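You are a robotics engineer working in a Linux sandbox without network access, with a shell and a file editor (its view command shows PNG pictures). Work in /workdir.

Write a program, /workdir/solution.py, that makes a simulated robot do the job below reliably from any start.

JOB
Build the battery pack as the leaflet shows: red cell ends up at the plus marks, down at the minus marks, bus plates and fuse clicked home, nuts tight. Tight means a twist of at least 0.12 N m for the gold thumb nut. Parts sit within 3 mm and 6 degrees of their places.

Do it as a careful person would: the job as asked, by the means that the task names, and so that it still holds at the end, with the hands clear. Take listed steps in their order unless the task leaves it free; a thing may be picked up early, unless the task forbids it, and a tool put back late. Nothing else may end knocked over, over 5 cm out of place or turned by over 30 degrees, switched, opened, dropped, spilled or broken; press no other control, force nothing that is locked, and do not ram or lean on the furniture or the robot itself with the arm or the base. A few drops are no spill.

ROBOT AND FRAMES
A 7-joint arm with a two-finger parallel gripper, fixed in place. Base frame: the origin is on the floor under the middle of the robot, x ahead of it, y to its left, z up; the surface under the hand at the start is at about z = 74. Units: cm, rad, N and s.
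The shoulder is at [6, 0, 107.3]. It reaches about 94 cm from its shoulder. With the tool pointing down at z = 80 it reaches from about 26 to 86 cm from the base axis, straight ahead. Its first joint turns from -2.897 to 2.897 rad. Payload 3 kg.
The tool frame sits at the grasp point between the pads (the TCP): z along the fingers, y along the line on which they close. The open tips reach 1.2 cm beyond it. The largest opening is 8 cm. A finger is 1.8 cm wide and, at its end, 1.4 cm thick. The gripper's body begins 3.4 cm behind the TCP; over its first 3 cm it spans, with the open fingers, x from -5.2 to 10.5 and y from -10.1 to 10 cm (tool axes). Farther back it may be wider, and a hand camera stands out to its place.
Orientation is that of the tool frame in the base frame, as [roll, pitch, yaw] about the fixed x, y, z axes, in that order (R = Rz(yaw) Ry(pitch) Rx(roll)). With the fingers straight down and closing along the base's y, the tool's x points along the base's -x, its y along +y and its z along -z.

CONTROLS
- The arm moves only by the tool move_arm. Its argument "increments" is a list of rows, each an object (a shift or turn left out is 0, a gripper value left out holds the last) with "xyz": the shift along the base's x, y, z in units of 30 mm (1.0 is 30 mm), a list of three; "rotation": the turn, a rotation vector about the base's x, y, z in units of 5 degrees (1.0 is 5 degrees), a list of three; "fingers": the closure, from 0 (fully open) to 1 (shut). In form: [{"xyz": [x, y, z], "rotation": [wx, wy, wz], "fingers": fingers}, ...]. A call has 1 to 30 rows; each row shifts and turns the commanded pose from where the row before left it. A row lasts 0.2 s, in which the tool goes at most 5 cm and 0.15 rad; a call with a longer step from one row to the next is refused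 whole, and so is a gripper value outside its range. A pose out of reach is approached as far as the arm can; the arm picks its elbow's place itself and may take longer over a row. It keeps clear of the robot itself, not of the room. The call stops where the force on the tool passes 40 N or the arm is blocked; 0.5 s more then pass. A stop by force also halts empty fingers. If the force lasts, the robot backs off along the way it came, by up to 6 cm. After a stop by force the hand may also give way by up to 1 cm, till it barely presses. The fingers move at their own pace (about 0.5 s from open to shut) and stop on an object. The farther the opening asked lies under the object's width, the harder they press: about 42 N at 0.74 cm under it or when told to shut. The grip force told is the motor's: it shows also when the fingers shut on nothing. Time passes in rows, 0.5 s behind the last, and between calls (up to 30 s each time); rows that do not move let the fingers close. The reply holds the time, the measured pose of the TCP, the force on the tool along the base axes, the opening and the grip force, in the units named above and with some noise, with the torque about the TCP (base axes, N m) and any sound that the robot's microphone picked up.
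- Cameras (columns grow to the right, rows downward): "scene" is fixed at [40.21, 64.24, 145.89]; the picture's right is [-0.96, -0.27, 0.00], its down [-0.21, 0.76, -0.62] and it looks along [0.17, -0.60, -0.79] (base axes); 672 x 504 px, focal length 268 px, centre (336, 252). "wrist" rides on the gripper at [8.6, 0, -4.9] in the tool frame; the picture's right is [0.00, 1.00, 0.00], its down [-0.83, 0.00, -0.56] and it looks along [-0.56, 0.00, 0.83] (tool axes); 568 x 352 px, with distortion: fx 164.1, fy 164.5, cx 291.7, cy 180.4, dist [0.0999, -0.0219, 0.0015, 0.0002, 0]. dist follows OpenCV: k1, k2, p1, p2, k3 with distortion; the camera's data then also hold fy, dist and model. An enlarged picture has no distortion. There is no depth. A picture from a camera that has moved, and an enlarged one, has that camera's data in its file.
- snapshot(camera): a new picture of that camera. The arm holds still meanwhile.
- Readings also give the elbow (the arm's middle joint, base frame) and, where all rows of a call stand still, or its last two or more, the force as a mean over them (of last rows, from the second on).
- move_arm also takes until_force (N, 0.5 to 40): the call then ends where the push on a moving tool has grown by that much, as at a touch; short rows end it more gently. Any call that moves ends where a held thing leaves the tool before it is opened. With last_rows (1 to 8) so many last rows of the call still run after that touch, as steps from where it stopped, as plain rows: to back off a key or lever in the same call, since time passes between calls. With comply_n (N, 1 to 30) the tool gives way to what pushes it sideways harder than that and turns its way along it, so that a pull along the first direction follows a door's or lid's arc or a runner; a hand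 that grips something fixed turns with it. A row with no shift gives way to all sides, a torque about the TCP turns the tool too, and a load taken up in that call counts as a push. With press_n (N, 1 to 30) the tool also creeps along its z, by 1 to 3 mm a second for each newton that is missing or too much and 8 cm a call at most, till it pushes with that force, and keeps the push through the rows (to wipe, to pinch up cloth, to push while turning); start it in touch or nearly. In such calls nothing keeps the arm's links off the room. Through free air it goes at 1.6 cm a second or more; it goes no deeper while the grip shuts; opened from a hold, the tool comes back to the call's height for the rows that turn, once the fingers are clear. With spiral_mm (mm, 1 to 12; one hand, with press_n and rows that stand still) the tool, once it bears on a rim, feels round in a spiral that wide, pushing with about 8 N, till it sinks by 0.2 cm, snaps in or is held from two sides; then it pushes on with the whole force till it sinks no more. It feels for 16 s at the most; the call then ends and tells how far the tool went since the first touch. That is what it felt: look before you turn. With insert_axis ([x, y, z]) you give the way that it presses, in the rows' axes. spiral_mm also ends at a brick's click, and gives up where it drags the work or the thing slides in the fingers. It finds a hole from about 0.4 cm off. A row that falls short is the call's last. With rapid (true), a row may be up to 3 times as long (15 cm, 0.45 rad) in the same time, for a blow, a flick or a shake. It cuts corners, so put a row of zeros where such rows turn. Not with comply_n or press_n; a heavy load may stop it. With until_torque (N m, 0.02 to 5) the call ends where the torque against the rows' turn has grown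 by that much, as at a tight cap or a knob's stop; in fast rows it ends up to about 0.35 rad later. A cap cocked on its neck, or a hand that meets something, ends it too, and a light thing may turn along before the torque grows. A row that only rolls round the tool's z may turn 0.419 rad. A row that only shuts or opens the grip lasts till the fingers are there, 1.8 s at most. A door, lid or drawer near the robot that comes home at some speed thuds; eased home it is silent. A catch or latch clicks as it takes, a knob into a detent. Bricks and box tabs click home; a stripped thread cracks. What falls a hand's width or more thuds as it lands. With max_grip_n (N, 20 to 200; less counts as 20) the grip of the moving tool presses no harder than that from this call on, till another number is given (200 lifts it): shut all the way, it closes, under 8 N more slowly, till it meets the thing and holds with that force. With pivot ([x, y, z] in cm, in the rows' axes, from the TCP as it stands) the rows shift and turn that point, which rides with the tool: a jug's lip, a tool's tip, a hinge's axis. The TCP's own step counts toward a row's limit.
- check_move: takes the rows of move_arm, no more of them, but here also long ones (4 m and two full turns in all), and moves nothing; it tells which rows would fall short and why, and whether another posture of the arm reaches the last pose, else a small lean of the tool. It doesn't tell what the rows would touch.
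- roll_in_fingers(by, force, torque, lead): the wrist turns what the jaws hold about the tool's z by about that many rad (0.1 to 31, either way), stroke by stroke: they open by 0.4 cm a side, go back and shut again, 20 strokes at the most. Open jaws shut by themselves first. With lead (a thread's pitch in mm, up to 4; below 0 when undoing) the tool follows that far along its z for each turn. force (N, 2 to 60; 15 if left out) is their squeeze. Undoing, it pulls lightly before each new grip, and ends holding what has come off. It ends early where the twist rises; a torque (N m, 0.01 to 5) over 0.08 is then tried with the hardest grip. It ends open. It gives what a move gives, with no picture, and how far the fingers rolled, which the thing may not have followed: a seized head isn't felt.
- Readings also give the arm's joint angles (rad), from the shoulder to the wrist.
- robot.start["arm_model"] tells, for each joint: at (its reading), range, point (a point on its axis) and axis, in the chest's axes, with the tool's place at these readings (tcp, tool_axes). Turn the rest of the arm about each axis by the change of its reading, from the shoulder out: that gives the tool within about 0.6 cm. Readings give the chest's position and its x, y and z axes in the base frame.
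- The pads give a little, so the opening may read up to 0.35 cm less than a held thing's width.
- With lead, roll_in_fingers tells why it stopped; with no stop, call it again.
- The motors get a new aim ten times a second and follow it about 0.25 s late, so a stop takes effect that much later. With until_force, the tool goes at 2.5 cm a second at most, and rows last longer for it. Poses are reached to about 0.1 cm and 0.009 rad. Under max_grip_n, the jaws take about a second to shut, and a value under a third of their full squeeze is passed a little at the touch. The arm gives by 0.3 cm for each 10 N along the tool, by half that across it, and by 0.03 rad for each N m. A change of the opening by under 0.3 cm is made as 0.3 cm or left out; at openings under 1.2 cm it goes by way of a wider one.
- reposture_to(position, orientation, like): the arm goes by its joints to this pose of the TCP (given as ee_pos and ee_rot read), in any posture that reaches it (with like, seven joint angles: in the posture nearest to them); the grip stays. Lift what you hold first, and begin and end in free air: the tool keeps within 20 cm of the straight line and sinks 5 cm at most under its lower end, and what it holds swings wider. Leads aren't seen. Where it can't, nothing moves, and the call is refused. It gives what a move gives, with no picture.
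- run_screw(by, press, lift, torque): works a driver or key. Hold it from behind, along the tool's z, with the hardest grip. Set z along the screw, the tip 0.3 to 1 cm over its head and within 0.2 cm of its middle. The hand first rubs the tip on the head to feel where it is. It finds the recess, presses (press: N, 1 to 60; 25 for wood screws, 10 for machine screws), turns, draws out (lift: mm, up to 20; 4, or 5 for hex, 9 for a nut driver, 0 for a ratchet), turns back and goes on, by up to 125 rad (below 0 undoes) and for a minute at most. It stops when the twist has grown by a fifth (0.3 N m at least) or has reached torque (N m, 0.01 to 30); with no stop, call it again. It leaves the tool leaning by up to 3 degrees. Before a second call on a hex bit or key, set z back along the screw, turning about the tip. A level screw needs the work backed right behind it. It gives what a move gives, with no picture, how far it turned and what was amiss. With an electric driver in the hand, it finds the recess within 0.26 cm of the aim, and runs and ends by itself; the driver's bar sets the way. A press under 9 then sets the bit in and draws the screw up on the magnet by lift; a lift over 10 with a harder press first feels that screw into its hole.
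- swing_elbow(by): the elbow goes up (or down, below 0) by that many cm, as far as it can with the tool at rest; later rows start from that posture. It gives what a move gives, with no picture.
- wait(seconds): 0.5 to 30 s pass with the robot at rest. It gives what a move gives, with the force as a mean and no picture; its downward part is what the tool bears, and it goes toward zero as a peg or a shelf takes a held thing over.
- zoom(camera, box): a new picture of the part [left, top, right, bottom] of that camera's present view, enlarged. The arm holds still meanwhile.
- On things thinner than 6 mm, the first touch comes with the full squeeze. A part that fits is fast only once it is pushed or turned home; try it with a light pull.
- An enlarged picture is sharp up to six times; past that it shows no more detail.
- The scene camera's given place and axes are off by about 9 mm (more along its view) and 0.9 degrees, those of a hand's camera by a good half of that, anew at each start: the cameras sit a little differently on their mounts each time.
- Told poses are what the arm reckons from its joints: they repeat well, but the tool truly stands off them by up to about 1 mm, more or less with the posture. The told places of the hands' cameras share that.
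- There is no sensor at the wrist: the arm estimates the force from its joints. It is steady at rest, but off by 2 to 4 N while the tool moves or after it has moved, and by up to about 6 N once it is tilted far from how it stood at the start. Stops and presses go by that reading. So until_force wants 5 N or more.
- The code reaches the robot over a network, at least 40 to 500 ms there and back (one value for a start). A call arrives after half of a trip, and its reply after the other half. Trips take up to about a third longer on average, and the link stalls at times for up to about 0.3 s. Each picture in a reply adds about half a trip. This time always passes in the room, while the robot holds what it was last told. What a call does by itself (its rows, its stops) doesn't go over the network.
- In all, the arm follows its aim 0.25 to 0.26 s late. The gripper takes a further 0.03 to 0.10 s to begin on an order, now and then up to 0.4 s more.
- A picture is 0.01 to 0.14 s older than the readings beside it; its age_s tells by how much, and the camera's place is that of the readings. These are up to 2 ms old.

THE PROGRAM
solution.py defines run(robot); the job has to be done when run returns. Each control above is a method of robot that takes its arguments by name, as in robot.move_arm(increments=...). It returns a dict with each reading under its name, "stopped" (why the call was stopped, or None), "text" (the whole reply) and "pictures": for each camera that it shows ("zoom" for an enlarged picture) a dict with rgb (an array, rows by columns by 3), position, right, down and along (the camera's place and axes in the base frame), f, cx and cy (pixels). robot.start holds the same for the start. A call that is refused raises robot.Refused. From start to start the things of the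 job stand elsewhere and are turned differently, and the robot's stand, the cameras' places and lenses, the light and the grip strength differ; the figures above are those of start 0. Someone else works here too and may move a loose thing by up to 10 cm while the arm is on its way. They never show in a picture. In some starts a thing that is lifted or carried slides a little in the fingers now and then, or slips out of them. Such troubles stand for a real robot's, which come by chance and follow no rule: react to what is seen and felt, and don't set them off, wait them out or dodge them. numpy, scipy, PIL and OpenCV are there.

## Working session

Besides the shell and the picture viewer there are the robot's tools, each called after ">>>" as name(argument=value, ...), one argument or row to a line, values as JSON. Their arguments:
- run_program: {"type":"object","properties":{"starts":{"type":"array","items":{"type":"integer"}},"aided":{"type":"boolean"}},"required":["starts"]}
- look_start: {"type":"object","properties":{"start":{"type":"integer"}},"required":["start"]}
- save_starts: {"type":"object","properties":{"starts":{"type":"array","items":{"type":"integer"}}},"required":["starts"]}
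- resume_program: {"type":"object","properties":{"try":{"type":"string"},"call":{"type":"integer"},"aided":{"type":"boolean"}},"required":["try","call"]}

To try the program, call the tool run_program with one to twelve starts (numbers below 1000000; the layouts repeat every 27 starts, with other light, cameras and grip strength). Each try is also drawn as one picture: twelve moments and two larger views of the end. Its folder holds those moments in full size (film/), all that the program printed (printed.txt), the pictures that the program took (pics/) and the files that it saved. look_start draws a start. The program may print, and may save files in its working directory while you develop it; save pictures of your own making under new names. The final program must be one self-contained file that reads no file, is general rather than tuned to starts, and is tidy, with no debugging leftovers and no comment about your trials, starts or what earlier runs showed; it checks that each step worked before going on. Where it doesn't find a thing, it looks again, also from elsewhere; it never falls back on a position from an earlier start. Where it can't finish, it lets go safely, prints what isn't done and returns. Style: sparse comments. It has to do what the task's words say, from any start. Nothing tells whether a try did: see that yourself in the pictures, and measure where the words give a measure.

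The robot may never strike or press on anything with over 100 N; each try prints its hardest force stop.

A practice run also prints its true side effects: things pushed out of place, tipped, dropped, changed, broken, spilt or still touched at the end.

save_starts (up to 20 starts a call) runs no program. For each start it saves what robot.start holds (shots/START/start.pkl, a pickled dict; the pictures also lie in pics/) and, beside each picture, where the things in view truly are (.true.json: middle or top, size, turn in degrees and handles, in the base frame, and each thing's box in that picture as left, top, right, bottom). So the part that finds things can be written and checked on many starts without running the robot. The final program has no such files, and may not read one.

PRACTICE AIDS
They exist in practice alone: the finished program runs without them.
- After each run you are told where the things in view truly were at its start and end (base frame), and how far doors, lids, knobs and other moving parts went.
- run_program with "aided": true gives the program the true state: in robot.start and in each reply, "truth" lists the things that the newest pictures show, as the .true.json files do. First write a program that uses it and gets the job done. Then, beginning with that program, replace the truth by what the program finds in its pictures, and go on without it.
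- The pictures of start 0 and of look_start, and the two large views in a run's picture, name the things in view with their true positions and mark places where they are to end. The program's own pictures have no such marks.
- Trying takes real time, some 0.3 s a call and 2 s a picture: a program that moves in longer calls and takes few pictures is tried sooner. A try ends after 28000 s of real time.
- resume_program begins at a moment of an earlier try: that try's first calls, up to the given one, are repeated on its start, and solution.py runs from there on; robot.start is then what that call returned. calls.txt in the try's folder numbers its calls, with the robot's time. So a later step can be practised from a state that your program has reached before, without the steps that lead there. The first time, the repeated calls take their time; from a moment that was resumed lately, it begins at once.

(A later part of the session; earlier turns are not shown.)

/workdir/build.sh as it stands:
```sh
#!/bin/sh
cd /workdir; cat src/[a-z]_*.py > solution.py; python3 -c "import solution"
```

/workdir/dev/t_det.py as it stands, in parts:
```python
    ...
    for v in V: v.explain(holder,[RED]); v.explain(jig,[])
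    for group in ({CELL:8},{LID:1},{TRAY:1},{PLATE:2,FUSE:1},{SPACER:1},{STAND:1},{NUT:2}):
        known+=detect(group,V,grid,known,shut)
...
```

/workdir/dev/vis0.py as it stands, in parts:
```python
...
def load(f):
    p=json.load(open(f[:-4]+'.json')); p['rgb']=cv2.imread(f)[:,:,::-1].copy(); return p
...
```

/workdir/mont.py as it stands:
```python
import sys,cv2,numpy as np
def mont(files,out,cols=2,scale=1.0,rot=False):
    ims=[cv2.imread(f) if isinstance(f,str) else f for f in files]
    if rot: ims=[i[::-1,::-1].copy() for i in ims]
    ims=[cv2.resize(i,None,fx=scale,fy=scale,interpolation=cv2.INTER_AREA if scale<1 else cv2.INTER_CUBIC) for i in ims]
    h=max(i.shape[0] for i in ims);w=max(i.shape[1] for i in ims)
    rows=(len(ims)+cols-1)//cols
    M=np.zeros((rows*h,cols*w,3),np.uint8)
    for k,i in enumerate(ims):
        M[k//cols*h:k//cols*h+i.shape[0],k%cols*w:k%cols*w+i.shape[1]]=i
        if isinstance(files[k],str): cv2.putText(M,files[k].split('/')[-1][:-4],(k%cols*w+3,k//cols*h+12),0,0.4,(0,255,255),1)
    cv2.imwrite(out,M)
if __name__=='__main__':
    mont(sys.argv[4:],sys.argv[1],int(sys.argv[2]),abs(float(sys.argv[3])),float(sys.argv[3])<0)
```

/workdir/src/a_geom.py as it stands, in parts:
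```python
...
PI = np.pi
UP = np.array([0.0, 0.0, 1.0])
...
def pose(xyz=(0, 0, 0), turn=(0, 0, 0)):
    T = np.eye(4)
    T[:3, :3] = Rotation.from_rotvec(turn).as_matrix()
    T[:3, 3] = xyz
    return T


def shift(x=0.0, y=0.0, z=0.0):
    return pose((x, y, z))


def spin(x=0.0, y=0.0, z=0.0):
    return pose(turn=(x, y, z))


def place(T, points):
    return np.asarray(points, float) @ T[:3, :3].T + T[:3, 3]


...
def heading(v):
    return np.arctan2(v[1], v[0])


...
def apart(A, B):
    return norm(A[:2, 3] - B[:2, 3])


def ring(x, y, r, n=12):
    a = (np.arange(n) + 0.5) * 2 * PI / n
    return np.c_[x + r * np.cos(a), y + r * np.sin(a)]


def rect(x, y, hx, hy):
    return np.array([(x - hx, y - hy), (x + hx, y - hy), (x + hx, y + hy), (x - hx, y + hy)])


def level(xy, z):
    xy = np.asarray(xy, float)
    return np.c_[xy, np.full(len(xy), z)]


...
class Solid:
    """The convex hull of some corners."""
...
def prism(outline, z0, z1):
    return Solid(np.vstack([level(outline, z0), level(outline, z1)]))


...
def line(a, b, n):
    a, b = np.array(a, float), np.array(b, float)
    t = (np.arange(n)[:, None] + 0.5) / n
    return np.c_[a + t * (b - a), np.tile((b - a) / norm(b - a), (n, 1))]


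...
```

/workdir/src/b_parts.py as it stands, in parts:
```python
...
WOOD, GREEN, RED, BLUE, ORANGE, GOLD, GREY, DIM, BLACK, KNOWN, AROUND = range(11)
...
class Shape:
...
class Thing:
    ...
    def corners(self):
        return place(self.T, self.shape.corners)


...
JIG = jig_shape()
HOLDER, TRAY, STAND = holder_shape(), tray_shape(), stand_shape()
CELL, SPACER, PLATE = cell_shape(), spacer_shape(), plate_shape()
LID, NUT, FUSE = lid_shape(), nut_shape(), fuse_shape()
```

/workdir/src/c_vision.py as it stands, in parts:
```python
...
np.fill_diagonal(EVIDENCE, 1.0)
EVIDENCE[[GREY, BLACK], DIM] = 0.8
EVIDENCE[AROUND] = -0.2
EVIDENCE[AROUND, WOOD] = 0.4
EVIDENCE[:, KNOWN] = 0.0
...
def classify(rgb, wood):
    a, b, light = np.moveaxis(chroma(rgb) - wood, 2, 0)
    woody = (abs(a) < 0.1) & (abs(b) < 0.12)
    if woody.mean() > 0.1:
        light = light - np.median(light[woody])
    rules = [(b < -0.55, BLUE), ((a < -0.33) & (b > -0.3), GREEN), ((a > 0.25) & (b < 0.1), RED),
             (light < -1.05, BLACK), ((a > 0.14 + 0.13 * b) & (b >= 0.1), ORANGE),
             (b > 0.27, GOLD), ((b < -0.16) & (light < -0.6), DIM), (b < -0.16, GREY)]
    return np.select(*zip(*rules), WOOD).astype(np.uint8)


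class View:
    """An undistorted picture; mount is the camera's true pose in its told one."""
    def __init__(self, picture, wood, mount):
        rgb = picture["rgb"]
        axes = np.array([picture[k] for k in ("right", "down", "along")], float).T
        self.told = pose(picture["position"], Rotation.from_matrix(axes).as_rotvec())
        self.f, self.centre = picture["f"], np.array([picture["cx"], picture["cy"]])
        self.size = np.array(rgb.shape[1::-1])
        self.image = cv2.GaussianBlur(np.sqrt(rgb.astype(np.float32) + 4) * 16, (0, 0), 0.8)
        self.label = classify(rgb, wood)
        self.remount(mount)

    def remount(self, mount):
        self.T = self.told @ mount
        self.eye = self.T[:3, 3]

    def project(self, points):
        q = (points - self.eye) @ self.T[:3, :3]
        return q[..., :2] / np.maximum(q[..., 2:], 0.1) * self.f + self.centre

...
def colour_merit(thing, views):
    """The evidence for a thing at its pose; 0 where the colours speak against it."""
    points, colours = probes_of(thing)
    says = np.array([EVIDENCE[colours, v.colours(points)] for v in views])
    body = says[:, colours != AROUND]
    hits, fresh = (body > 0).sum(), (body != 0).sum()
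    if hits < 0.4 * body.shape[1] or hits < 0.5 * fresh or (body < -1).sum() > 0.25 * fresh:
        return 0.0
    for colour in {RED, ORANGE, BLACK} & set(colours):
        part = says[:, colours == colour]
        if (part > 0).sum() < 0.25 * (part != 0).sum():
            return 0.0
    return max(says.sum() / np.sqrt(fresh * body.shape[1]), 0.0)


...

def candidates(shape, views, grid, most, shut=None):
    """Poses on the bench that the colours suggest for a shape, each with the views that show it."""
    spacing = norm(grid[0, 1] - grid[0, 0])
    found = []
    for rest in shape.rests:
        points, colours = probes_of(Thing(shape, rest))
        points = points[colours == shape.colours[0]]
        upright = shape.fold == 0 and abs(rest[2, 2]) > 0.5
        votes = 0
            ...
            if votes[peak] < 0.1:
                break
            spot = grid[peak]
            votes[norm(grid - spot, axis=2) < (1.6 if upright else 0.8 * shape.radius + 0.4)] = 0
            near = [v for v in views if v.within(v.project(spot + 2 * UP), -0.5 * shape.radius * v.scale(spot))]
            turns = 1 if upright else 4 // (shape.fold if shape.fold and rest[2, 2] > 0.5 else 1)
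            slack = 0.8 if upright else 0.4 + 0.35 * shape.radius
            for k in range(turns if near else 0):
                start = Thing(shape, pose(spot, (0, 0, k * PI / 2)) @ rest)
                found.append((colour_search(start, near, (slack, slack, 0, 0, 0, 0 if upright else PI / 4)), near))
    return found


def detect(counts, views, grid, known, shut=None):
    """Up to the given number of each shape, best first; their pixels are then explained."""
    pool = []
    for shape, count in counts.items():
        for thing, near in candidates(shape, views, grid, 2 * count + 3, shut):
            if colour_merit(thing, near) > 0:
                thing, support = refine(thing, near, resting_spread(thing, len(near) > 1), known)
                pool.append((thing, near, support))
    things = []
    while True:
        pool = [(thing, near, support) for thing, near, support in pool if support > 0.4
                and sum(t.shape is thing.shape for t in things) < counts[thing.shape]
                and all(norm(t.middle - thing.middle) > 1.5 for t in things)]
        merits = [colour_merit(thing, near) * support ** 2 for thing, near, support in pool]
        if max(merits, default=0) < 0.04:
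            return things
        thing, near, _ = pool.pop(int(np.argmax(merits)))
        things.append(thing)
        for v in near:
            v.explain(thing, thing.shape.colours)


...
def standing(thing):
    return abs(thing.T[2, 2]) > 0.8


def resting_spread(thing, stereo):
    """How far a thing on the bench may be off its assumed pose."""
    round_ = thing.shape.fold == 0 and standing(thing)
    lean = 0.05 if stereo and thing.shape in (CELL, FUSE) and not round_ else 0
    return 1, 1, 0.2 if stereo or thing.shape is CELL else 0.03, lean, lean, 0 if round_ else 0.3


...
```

View /workdir/pics/m.png

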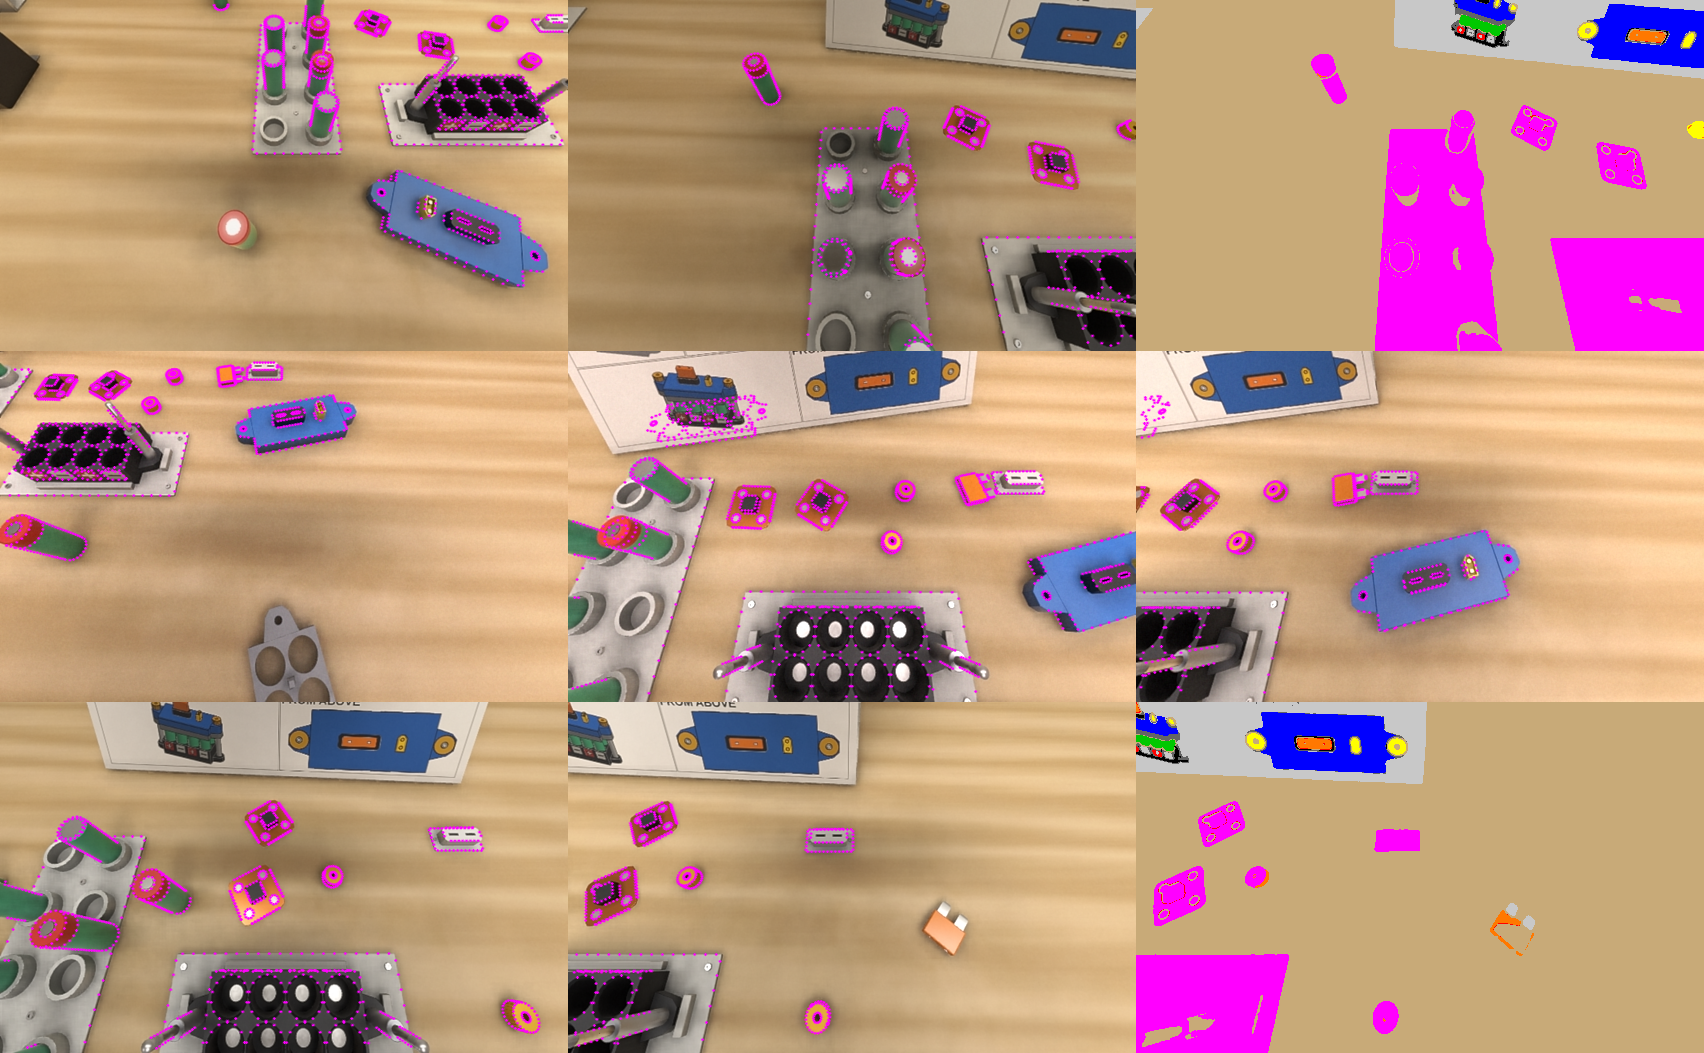

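```bash
cd /workdir; python3 - <<'EOF'
s=open('src/c_vision.py').read()
s=s.replace("EVIDENCE[[GREY, BLACK], DIM] = 0.8\n","EVIDENCE[[GREY, BLACK], DIM] = 0.8\nEVIDENCE[GREY, [GREEN, RED]] = 0.0\n")
s=s.replace("((b < -0.16) & (light < -0.6), DIM), (b < -0.16, GREY)]","((b < -0.13) & (light < -0.6), DIM),\n             (rgb[..., 1] > 246, KNOWN), (b < -0.13, GREY)]")
s=s.replace('''        self.label = classify(rgb, wood)
        self.remount(mount)
''','''        self.remount(mount)
        self.label = classify(rgb, wood)
        # Seen from straight above, level faces glare and lose their colour.
        u, v = np.meshgrid(*((np.arange(n) - c) / self.f for n, c in zip(self.size, self.centre)))
        rays = np.dstack([u, v, np.ones_like(u)])
        glare = rays @ -self.T[2, :3] > np.cos(0.2) * norm(rays, axis=2)
        self.label[glare & np.isin(self.label, (WOOD, GREY, DIM))] = KNOWN
''')
s=s.replace('''            return 0.0
    return max(says''','''            return 0.0
    rim = says[:, colours == AROUND]
    if thing.shape is not CELL and (rim < 0).sum() > 3 * (rim > 0).sum() + 0.3 * rim.size:
        return 0.0
    return max(says''')
s=s.replace("def candidates(shape, views, grid, most, shut=None):",'''def floor_under(spot, things):
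    """How much the base plate of the tray or the jig raises the bench at a spot."""
    for thing in things:
        if thing.shape in (TRAY, JIG) and (abs(place(inv(thing.T), spot))[:2] < thing.shape.corners.max(0)[:2]).all():
            return 0.4
    return 0.0


def candidates(shape, views, grid, most, known=(), shut=None):''')
s=s.replace("start = Thing(shape, pose(spot, (0, 0, k * PI / 2)) @ rest)","start = Thing(shape, pose(spot + floor_under(spot, known) * UP, (0, 0, k * PI / 2)) @ rest)")
s=s.replace("2 * count + 3, shut)","2 * count + 3, known, shut)")
s=s.replace("return 1, 1, 0.2 if stereo or thing.shape is CELL else 0.03, lean","return 1, 1, 0.15 if stereo else 0.04, lean")
open('src/c_vision.py','w').write(s)
s=open('dev/t_det.py').read()
s=s.replace("({CELL:8},{LID:1},{TRAY:1},","({TRAY:1},{CELL:8},{LID:1},")
open('dev/t_det.py','w').write(s)
EOF
./build.sh; python3 dev/t_det.py 0 2 3 4 6 8 9 10 11 13; python3 - <<'EOF'
import pickle,numpy as np
d=pickle.load(open('/workdir/shots/1/start.pkl','rb')); print(d.keys()); print(d['arm_model']); print({k:v for k,v in d['pictures']['wrist'].items() if k!='rgb'})
EOF
grep -h "fall short" -r runs/011_start1/printed.txt | cut -c1-900
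```

```text
0
   leaf [(array([-11.,  20.]), array([35., 36.]))]   n 17 [] MISSED [] 9.5
2
   leaf [(array([-24.,  21.]), array([19., 35.]))]   n 16 [] MISSED [('lithium cell', [44.0, 25.9, 77.5])] 9.7
3
   leaf [(array([-31.,  28.]), array([ 9., 34.]))]   n 16 ['cell@[14.5 54.  77.8] e[ 0.37 -0.3   0.28] tilt 0/0', 'nut[3.7 7.7]'] MISSED [('grey cell spacer', [39.1, 18.7, 75.0])] 9.7
4
   leaf [(array([-28.,  21.]), array([21., 35.]))]   n 17 [] MISSED [] 9.4
6
   leaf [(array([-33.,  22.]), array([15., 33.]))]   n 16 [] MISSED [('lithium cell', [20.3, 64.7, 77.5])] 9.0
8
   leaf [(array([-26.,  22.]), array([22., 34.]))]   n 17 [] MISSED [] 8.9
9
   leaf [(array([-16.,  21.]), array([28., 35.]))]   n 17 [] MISSED [] 8.6
10
   leaf [(array([-17.,  21.]), array([26., 34.])), (array([ 3., 29.]), array([26., 34.]))]   n 17 ['cell@[21.3 60.9 77.7] e[ 0.03 -0.23  0.2 ] tilt 0/0'] MISSED [] 7.6
11
   leaf [(array([-15.,  22.]), array([28., 34.]))]   n 16 [] MISSED [('lithium cell', [38.2, 39.8, 77.5])] 7.6
13
   leaf [(array([-13.,  20.]), array([31., 36.]))]   n 17 [] MISSED [] 7.7
dict_keys(['stopped', 'text', 't', 'ee_pos', 'ee_rot', 'force', 'torque', 'gripper_width', 'grasp_force', 'joint angles', 'elbow', 'chest position', 'chest axes', 'pictures', 'arm_model'])
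{'at': [-0.20595, -0.50475, -0.31678, 2.70055, -0.18867, 0.9327, -0.3728], 'range': [[-2.86234, 2.86234], [-1.72788, 1.72788], [-2.86234, 2.86234], [0.10472, 3.03687], [-2.86234, 2.86234], [-0.57596, 3.12414], [-3.64774, 2.07694]], 'point': [[6.0, 0.0, 0.0], [6.0, 0.0, 0.0], [-8.96, 3.12, 27.66], [-2.77, -0.79, 31.45], [29.9, -15.21, 15.1], [29.9, -15.21, 15.1], [38.1, -18.41, 4.4]], 'axis': [[0.0, 0.0, 1.0], [0.2045, 0.9789, 0.0], [-0.4734, 0.0989, 0.8753], [0.4612, 0.8744, 0.1507], [0.7484, -0.2922, -0.5954], [0.3637, 0.9315, 0.0], [0.0003, -0.0001, -1.0]], 'slides': [False, False, False, False, False, False, False], 'tcp': [38.11, -18.41, -5.6], 'tool_axes': [[-1.0, -0.0006, -0.0003], [-0.0006, 1.0, -0.0001], [0.0003, -0.0001, -1.0]]}
{'position': array([ 29.49, -18.37, 106.58]), 'right': array([-4.e-04,  1.e+00,  2.e-04]), 'down': array([8.278e-01, 3.000e-04, 5.611e-01]), 'along': array([ 5.611e-01,  4.000e-04, -8.278e-01]), 'f': 164.1, 'cx': 291.7, 'cy': 180.4, 'fy': 164.5, 'dist': array([ 0.0999, -0.0219,  0.0015,  0.0002,  0.    ]), 'model': 'radial', 'age_s': 0.036}
{'stopped': None, 'text': 'would fall short: row 1, 2 (row 1: the arm is stretched; short by 15.9 cm and 0.0 rad; no clear posture reaches the last pose from here)', 'would fall short': 'row 1, 2 (row 1: the arm is stretched; short by 15.9 cm and 0.0 rad; no clear posture reaches the last pose from here)', 'pictures': {}}
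```

```bash
cd /workdir; cat > src/d_plan.py <<'EOF'


# ---------------------------------------------------------------- the hand and its room

DOWN = spin(y=PI)
TIP = 1.22
SHOULDER = np.array([6.0, 0.0, 107.3])
CAMERA = np.array([[0, -0.8275, -0.5615, 8.6], [1, 0, 0, 0], [0, -0.5615, 0.8275, -4.9], [0, 0, 0, 1]])


def side_profile(xz, hy):
    return Solid([(x, s * hy, z) for x, z in xz for s in (-1, 1)])


def skin(solid, step):
    """Points all over a solid's surface."""
    points = []
    for a, b, c in solid.corners[ConvexHull(solid.corners).simplices]:
        n = int(2 * max(norm(b - a), norm(c - a), norm(c - b)) / step) + 2
        i, j = np.triu_indices(n)
        points.append(a + np.outer(i, b - a) / (n - 1) + np.outer(n - 1 - j, c - a) / (n - 1))
    points = np.vstack([solid.corners, *points])
    return points[np.unique((points / step).round(), axis=0, return_index=True)[1]]


FINGER = [Solid(np.vstack([level(rect(0, 0.7, 0.89, 0.7), TIP), level(rect(0, 0.77, 0.92, 0.77), -0.8)])),
          Solid(np.vstack([level(rect(0, 1.05, 0.92, 0.5), -0.8), level(rect(0, 2.1, 1.1, 0.7), -3.4)]))]
FINGER_SKIN = np.vstack([skin(FINGER[0], 0.25), skin(FINGER[1], 0.4)])
BODY_SKIN = np.vstack([
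    skin(prism(rect(0, 0, 2.3, 10.2), -10.5, -3.4), 0.8),
    skin(prism(rect(-3.7, 0, 1.5, 1.9), -10.5, -4.6), 0.6),
    skin(side_profile([(7, -5.2), (9.3, -4.5), (10.9, -6.2), (9.5, -9), (7, -8)], 1.8), 0.6),
    skin(side_profile([(7.5, -7), (9.5, -9), (4, -13.5), (2, -10.5)], 1.0), 0.8),
    skin(prism(ring(0, 0, 7), -32, -10.5), 2.0)])


def fingers(T, opening):
    solids = [Solid((s.corners + (0, opening / 2, 0)) * (1, side, 1)) for s in FINGER for side in (-1, 1)]
    return Thing(Shape("fingers", solids, [], []), T)


def tool(xyz, yaw, lean=0.0):
    """Fingers down, closing square to yaw; a positive lean raises the camera's side."""
    return pose(xyz, (0, 0, yaw)) @ spin(y=lean) @ DOWN


def to_polar(T):
    """Radius, azimuth, height, wrist turn and tilt vector: a pose in terms that blend well."""
    x, y, z = T[:3, 3] - SHOULDER * (1, 1, 0)
    azimuth = np.arctan2(y, x)
    T = spin(z=-azimuth) @ T
    axis = np.cross(-UP, T[:3, 2])
    lean = axis / (norm(axis) + 1e-12) * np.arccos(np.clip(-T[2, 2], -1, 1))
    turn = heading((pose(turn=-lean) @ T @ DOWN)[:2, 0])
    return np.array([np.hypot(x, y), azimuth, z, (turn + 0.75 * PI) % (2 * PI) - 0.75 * PI, *lean[:2]])


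def from_polar(p):
    radius, azimuth, z, turn, *lean = p
    return shift(*SHOULDER[:2]) @ spin(z=azimuth) @ pose((radius, 0, z), (*lean, 0)) @ spin(z=turn) @ DOWN


def strain(T):
    """The cost of a pose for the arm; infinite where it is out of reach."""
    radius, _, _, turn, *lean = to_polar(T)
    z = T[:3, 2]
    arm = T[:3, 3] - 22.0 * z - SHOULDER
    across = arm - (arm @ z) * z
    stretch = norm(arm - 8.8 * across / norm(across))
    if stretch > 70.7 or stretch < 24 or radius < 28 or not -1.85 < turn < 3.4 or norm(lean) > 1.15:
        return np.inf
    return 0.35 * max(stretch - 67, 0) + 0.12 * abs(turn - 0.5) + 1.5 * norm(lean) + 1.5 * max(lean[1], 0)


class Room:
    """A height map of what stands on the bench."""
    CELL_SIZE, HALF = 0.125, 480
    MARGINS, COSTS = (0.12, 0.3, 0.6, 1.2), (2.5, 1.0, 0.3, 0.0)

    def __init__(self, centre, things):
        self.bench = centre[2]
        self.origin = centre[:2] - self.HALF * self.CELL_SIZE
        height = np.zeros((2 * self.HALF,) * 2, np.float32)
        for thing in things:
            for solid in thing.shape.solids:
                corners = place(thing.T, solid.corners)
                lo, hi = self.index(corners[:, :2].min(0)), self.index(corners[:, :2].max(0)) + 1
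                planes = solid.planes @ inv(thing.T)
                x, y = (self.origin[k] + np.arange(lo[k], hi[k]) * self.CELL_SIZE for k in (0, 1))
                top = np.full((len(x), len(y)), corners[:, 2].max())
                for a, b, c, d in planes[planes[:, 2] > 0.1]:
                    top = np.minimum(top, -(a * x[:, None] + b * y + d) / c)
                mask = np.zeros(top.shape, np.uint8)
                cv2.fillConvexPoly(mask, cv2.convexHull((self.index(corners[:, :2]) - lo)[:, ::-1].astype(np.int32)), 1)
                patch = height[lo[0]:hi[0], lo[1]:hi[1]]
                np.maximum(patch, top * mask, out=patch, casting="unsafe")
        self.maps = []
        for margin in self.MARGINS:
            size = 2 * round(margin / self.CELL_SIZE) + 1
            self.maps.append(cv2.dilate(height, cv2.getStructuringElement(cv2.MORPH_ELLIPSE, (size, size))))

    def index(self, xy):
        return np.clip(((xy - self.origin) / self.CELL_SIZE).round().astype(int), 0, 2 * self.HALF - 1)

    def grade(self, points):
        """How many of the margins the points keep."""
        i, j = self.index(points[:, :2]).T
        for k, (margin, height) in enumerate(zip(self.MARGINS, self.maps)):
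            if (points[:, 2] < height[i, j] + min(margin, 0.6) * 0.6).any():
                return k
        return len(self.MARGINS)

    def cost(self, T, width, opening):
        """The cost of the hand at a pose, its fingers going from one opening to another."""
        total = strain(T)
        if total == np.inf:
            return total
        tips = place(T, np.vstack([(FINGER_SKIN + (0, w / 2, 0)) * (1, s, 1) for w in {width, opening} for s in (-1, 1)]))
        grade = self.grade(tips)
        if grade == 0 or tips[:, 2].min() < self.bench:
            return np.inf
        body = place(T, BODY_SKIN)
        body_grade = self.grade(body)
        if body_grade < 2 or body[:, 2].min() < self.bench + 0.45:
            return np.inf
        return total + self.COSTS[grade - 1] * 0.6 + self.COSTS[body_grade - 1] * 1.5

    def route(self, start, goal, opening, load):
        """Poses up, across and down that keep the hand and its load clear; None without a way."""
        a, b = to_polar(start), to_polar(goal)
        points = np.vstack([BODY_SKIN, load] + [(FINGER_SKIN + (0, opening / 2, 0)) * (1, s, 1) for s in (-1, 1)])
        turn = norm((b - a)[3:]) + abs((b - a)[1])
        count = int(apart(start, goal) + 10 * turn) + 2
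        lowest = self.bench + (8.6 if apart(start, goal) > 3 or turn > 0.25 else 0)
        for z in max(a[2], b[2]) + np.array([0, 1, 2, 3, 4.5, 6, 8, 10, 12, 15, 18, 22, 28]):
            across = [from_polar(np.r_[p[:2], z, p[3:]]) for p in np.linspace(a, b, count)]
            swept = (place(T, points) for T in across)
            if all(P[:, 2].min() > lowest and self.grade(P) == len(self.MARGINS) for P in swept):
                return [start, *across, goal]
        return None


@dataclass(eq=False)
class Grasp:
    T: np.ndarray
    width: float
    opening: float
    held: np.ndarray        # the thing in the tool's frame
    cost: float


def holds(thing):
    """Where a thing can be pinched: centre, yaw, width, height of the tips, cost."""
    T, shape = thing.T, thing.shape
    foot, top = thing.corners[:, 2].min(), thing.corners[:, 2].max()
    along, axis = heading(T[:2, 0]), heading(T[:2, 2])
    all_round = np.arange(0, PI, PI / 12)
    if shape is CELL and standing(thing):
        return [(thing.middle, yaw, 2.08, top - 1.6, 0) for yaw in all_round]
    if shape is CELL:
        centres = [(place(T, (0, 0, s)), s) for s in (-2.6, -1.9, -1, 0, 1, 1.9, 2.6)]
        return [(c, axis, 2.08, c[2] - 0.88 + up, 0.1 * abs(s) + 2 * up) for c, s in centres for up in (0, 0.4)]
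    if shape is NUT and standing(thing):
        return [(thing.middle, yaw, 1.68, foot + up, up) for yaw in all_round for up in (0.3, 0.55)]
    if shape is NUT:
        return [(thing.middle, axis, 1.68, foot + 0.12, 0), (thing.middle, axis + PI / 2, 1.2, foot + 0.12, 1)]
    if shape is PLATE:
        return [(thing.middle, along + k * PI / 2, 1.48, foot + up, up) for k in (0, 1) for up in (0.36, 0.6)]
    if shape is FUSE:
        ways = [(1.35, axis, 2.86, 0), (1.7, axis, 2.86, 0.8), (0.4, axis + PI / 2, 3.3, 3)]
        return [(place(T, (0, 0, z)), yaw, width, foot + up, cost + 4 * up)
                for z, yaw, width, cost in ways for up in (0.08, 0.32)]
    across = [(place(T, (x, 0, 0)), along, 5.27, foot + (0.45 if shape is LID else 0.2), 0.4 * abs(x))
              for x in (0, -1.5, 1.5, -3, 3, -4.2, 4.2)]
    if shape is LID:
        return across + [(place(T, (0.1, 0, 0)), along + PI / 2, 5.8, foot + 1.95, 1.5)]
    return across + [(thing.middle, along + PI / 2, 5.56, foot + 1.3, 4)]


def grasps(thing, room):
    """The feasible grasps of a thing, best first."""
    lying = not standing(thing)
    leans = (0, -10, 10, -20, 20, -29, 30) + ((40, 47, 54) if lying or thing.shape is CELL else ())
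    # The jaws square up a flat-sided thing that they meet a little askew.
    skews = (0, -0.25, 0.25, -0.5, 0.5) if thing.shape in (PLATE, FUSE) else (0,) if thing.shape.fold == 0 else (0, -0.25, 0.25)
    found = []
    for (centre, yaw, width, tips, cost), side, lean in product(holds(thing), (0, PI), np.radians(leans)):
        z = tips + TIP * np.cos(lean) + 0.72 * abs(np.sin(lean)) + 0.1 * abs(np.sin(2 * lean)) + 0.08 * (lean != 0)
        z = max(z, tips + TIP * np.cos(lean) + 0.89 * abs(np.sin(lean)))
        held = inv(tool((*centre[:2], z), yaw + side, lean)) @ thing.T
        for skew in skews:
            T = tool((*centre[:2], z), yaw + side + skew, lean)
            span = width * np.cos(skew) + 1.8 * abs(np.sin(skew)) + (width > 5) * abs(skew)
            costs = [(room.cost(T, width, span + play) + extra, span + play) for play, extra in ((1.3, 0), (0.7, 0.5))]
            total, opening = min(costs)
            if total < np.inf:
                found.append(Grasp(T, width, min(opening, 8.0), held, total + cost + 8 * abs(skew)))
                if skew == 0:
                    break
    return sorted(found, key=lambda g: g.cost)


def turned(T, fold):
    """The poses that look alike for a thing of this symmetry."""
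    count = fold or 24
    return [T @ spin(z=2 * PI * k / count) for k in range(count)]


RELEASE = 0.7


def landings(grasp, goals, room):
    """For goals (pose, cost) of a held thing: cost, pose of the tool and goal, best first."""
    found = []
    for goal, cost in goals:
        T = goal @ inv(grasp.held)
        if T[2, 2] < -0.4:
            found.append((cost + room.cost(T, grasp.width, grasp.width + RELEASE), T, goal))
    return sorted((f for f in found if f[0] < np.inf), key=lambda f: f[0])


def plans(choices, goals, room):
    """Pairs of grasp and landing, best first."""
    found, best = [], np.inf
    for grasp in choices:
        if grasp.cost > best + 1 or len(found) > 15:
            break
        for cost, T, goal in landings(grasp, goals, room)[:2]:
            found.append((grasp.cost + cost, grasp, T, goal))
            best = min(best, grasp.cost + cost)
    return sorted(found, key=lambda f: f[0])
EOF
python3 - <<'EOF'
s=open('/workdir/src/d_plan.py').read()
s=s.replace("""        z = tips + TIP * np.cos(lean) + 0.72 * abs(np.sin(lean)) + 0.1 * abs(np.sin(2 * lean)) + 0.08 * (lean != 0)
        z = max(z, tips + TIP * np.cos(lean) + 0.89 * abs(np.sin(lean)))
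""","""        z = tips + TIP * np.cos(lean) + 0.89 * abs(np.sin(lean))
""")
open('/workdir/src/d_plan.py','w').write(s)
EOF
./build.sh; cat > dev/t_hand.py <<'EOF'
from t_det import *
mount=pose([0.094,-0.381,0.8925],[-0.0044,0.0039,0.0045])
ims=[]
for run,n,w in (('009',133,0),('009',103,1.66),('009',16,5.2),('009',80,5.26)):
    pic=load(f'/workdir/runs/{run}_start1/pics/{n:03d}_zoom.png'); v=View(pic,np.array([.18,.3,5.2]),mount)
    T=v.told@inv(CAMERA); f=fingers(T,w); im=pic['rgb'][:,:,::-1].copy()
    for s in f.shape.solids:
        c=v.project(place(T,s.corners))
        for k in range(4):
            for a,b in ((k,(k+1)%4),(k+4,(k+1)%4+4),(k,k+4)): cv2.line(im,tuple(c[a].astype(int)),tuple(c[b].astype(int)),(0,0,255))
    ims.append(im)
print(len(FINGER_SKIN),len(BODY_SKIN))
mont(ims,'/workdir/pics/m.png',2,rot=True)
EOF
cd dev; python3 t_hand.py
```

```text
468 1846
```

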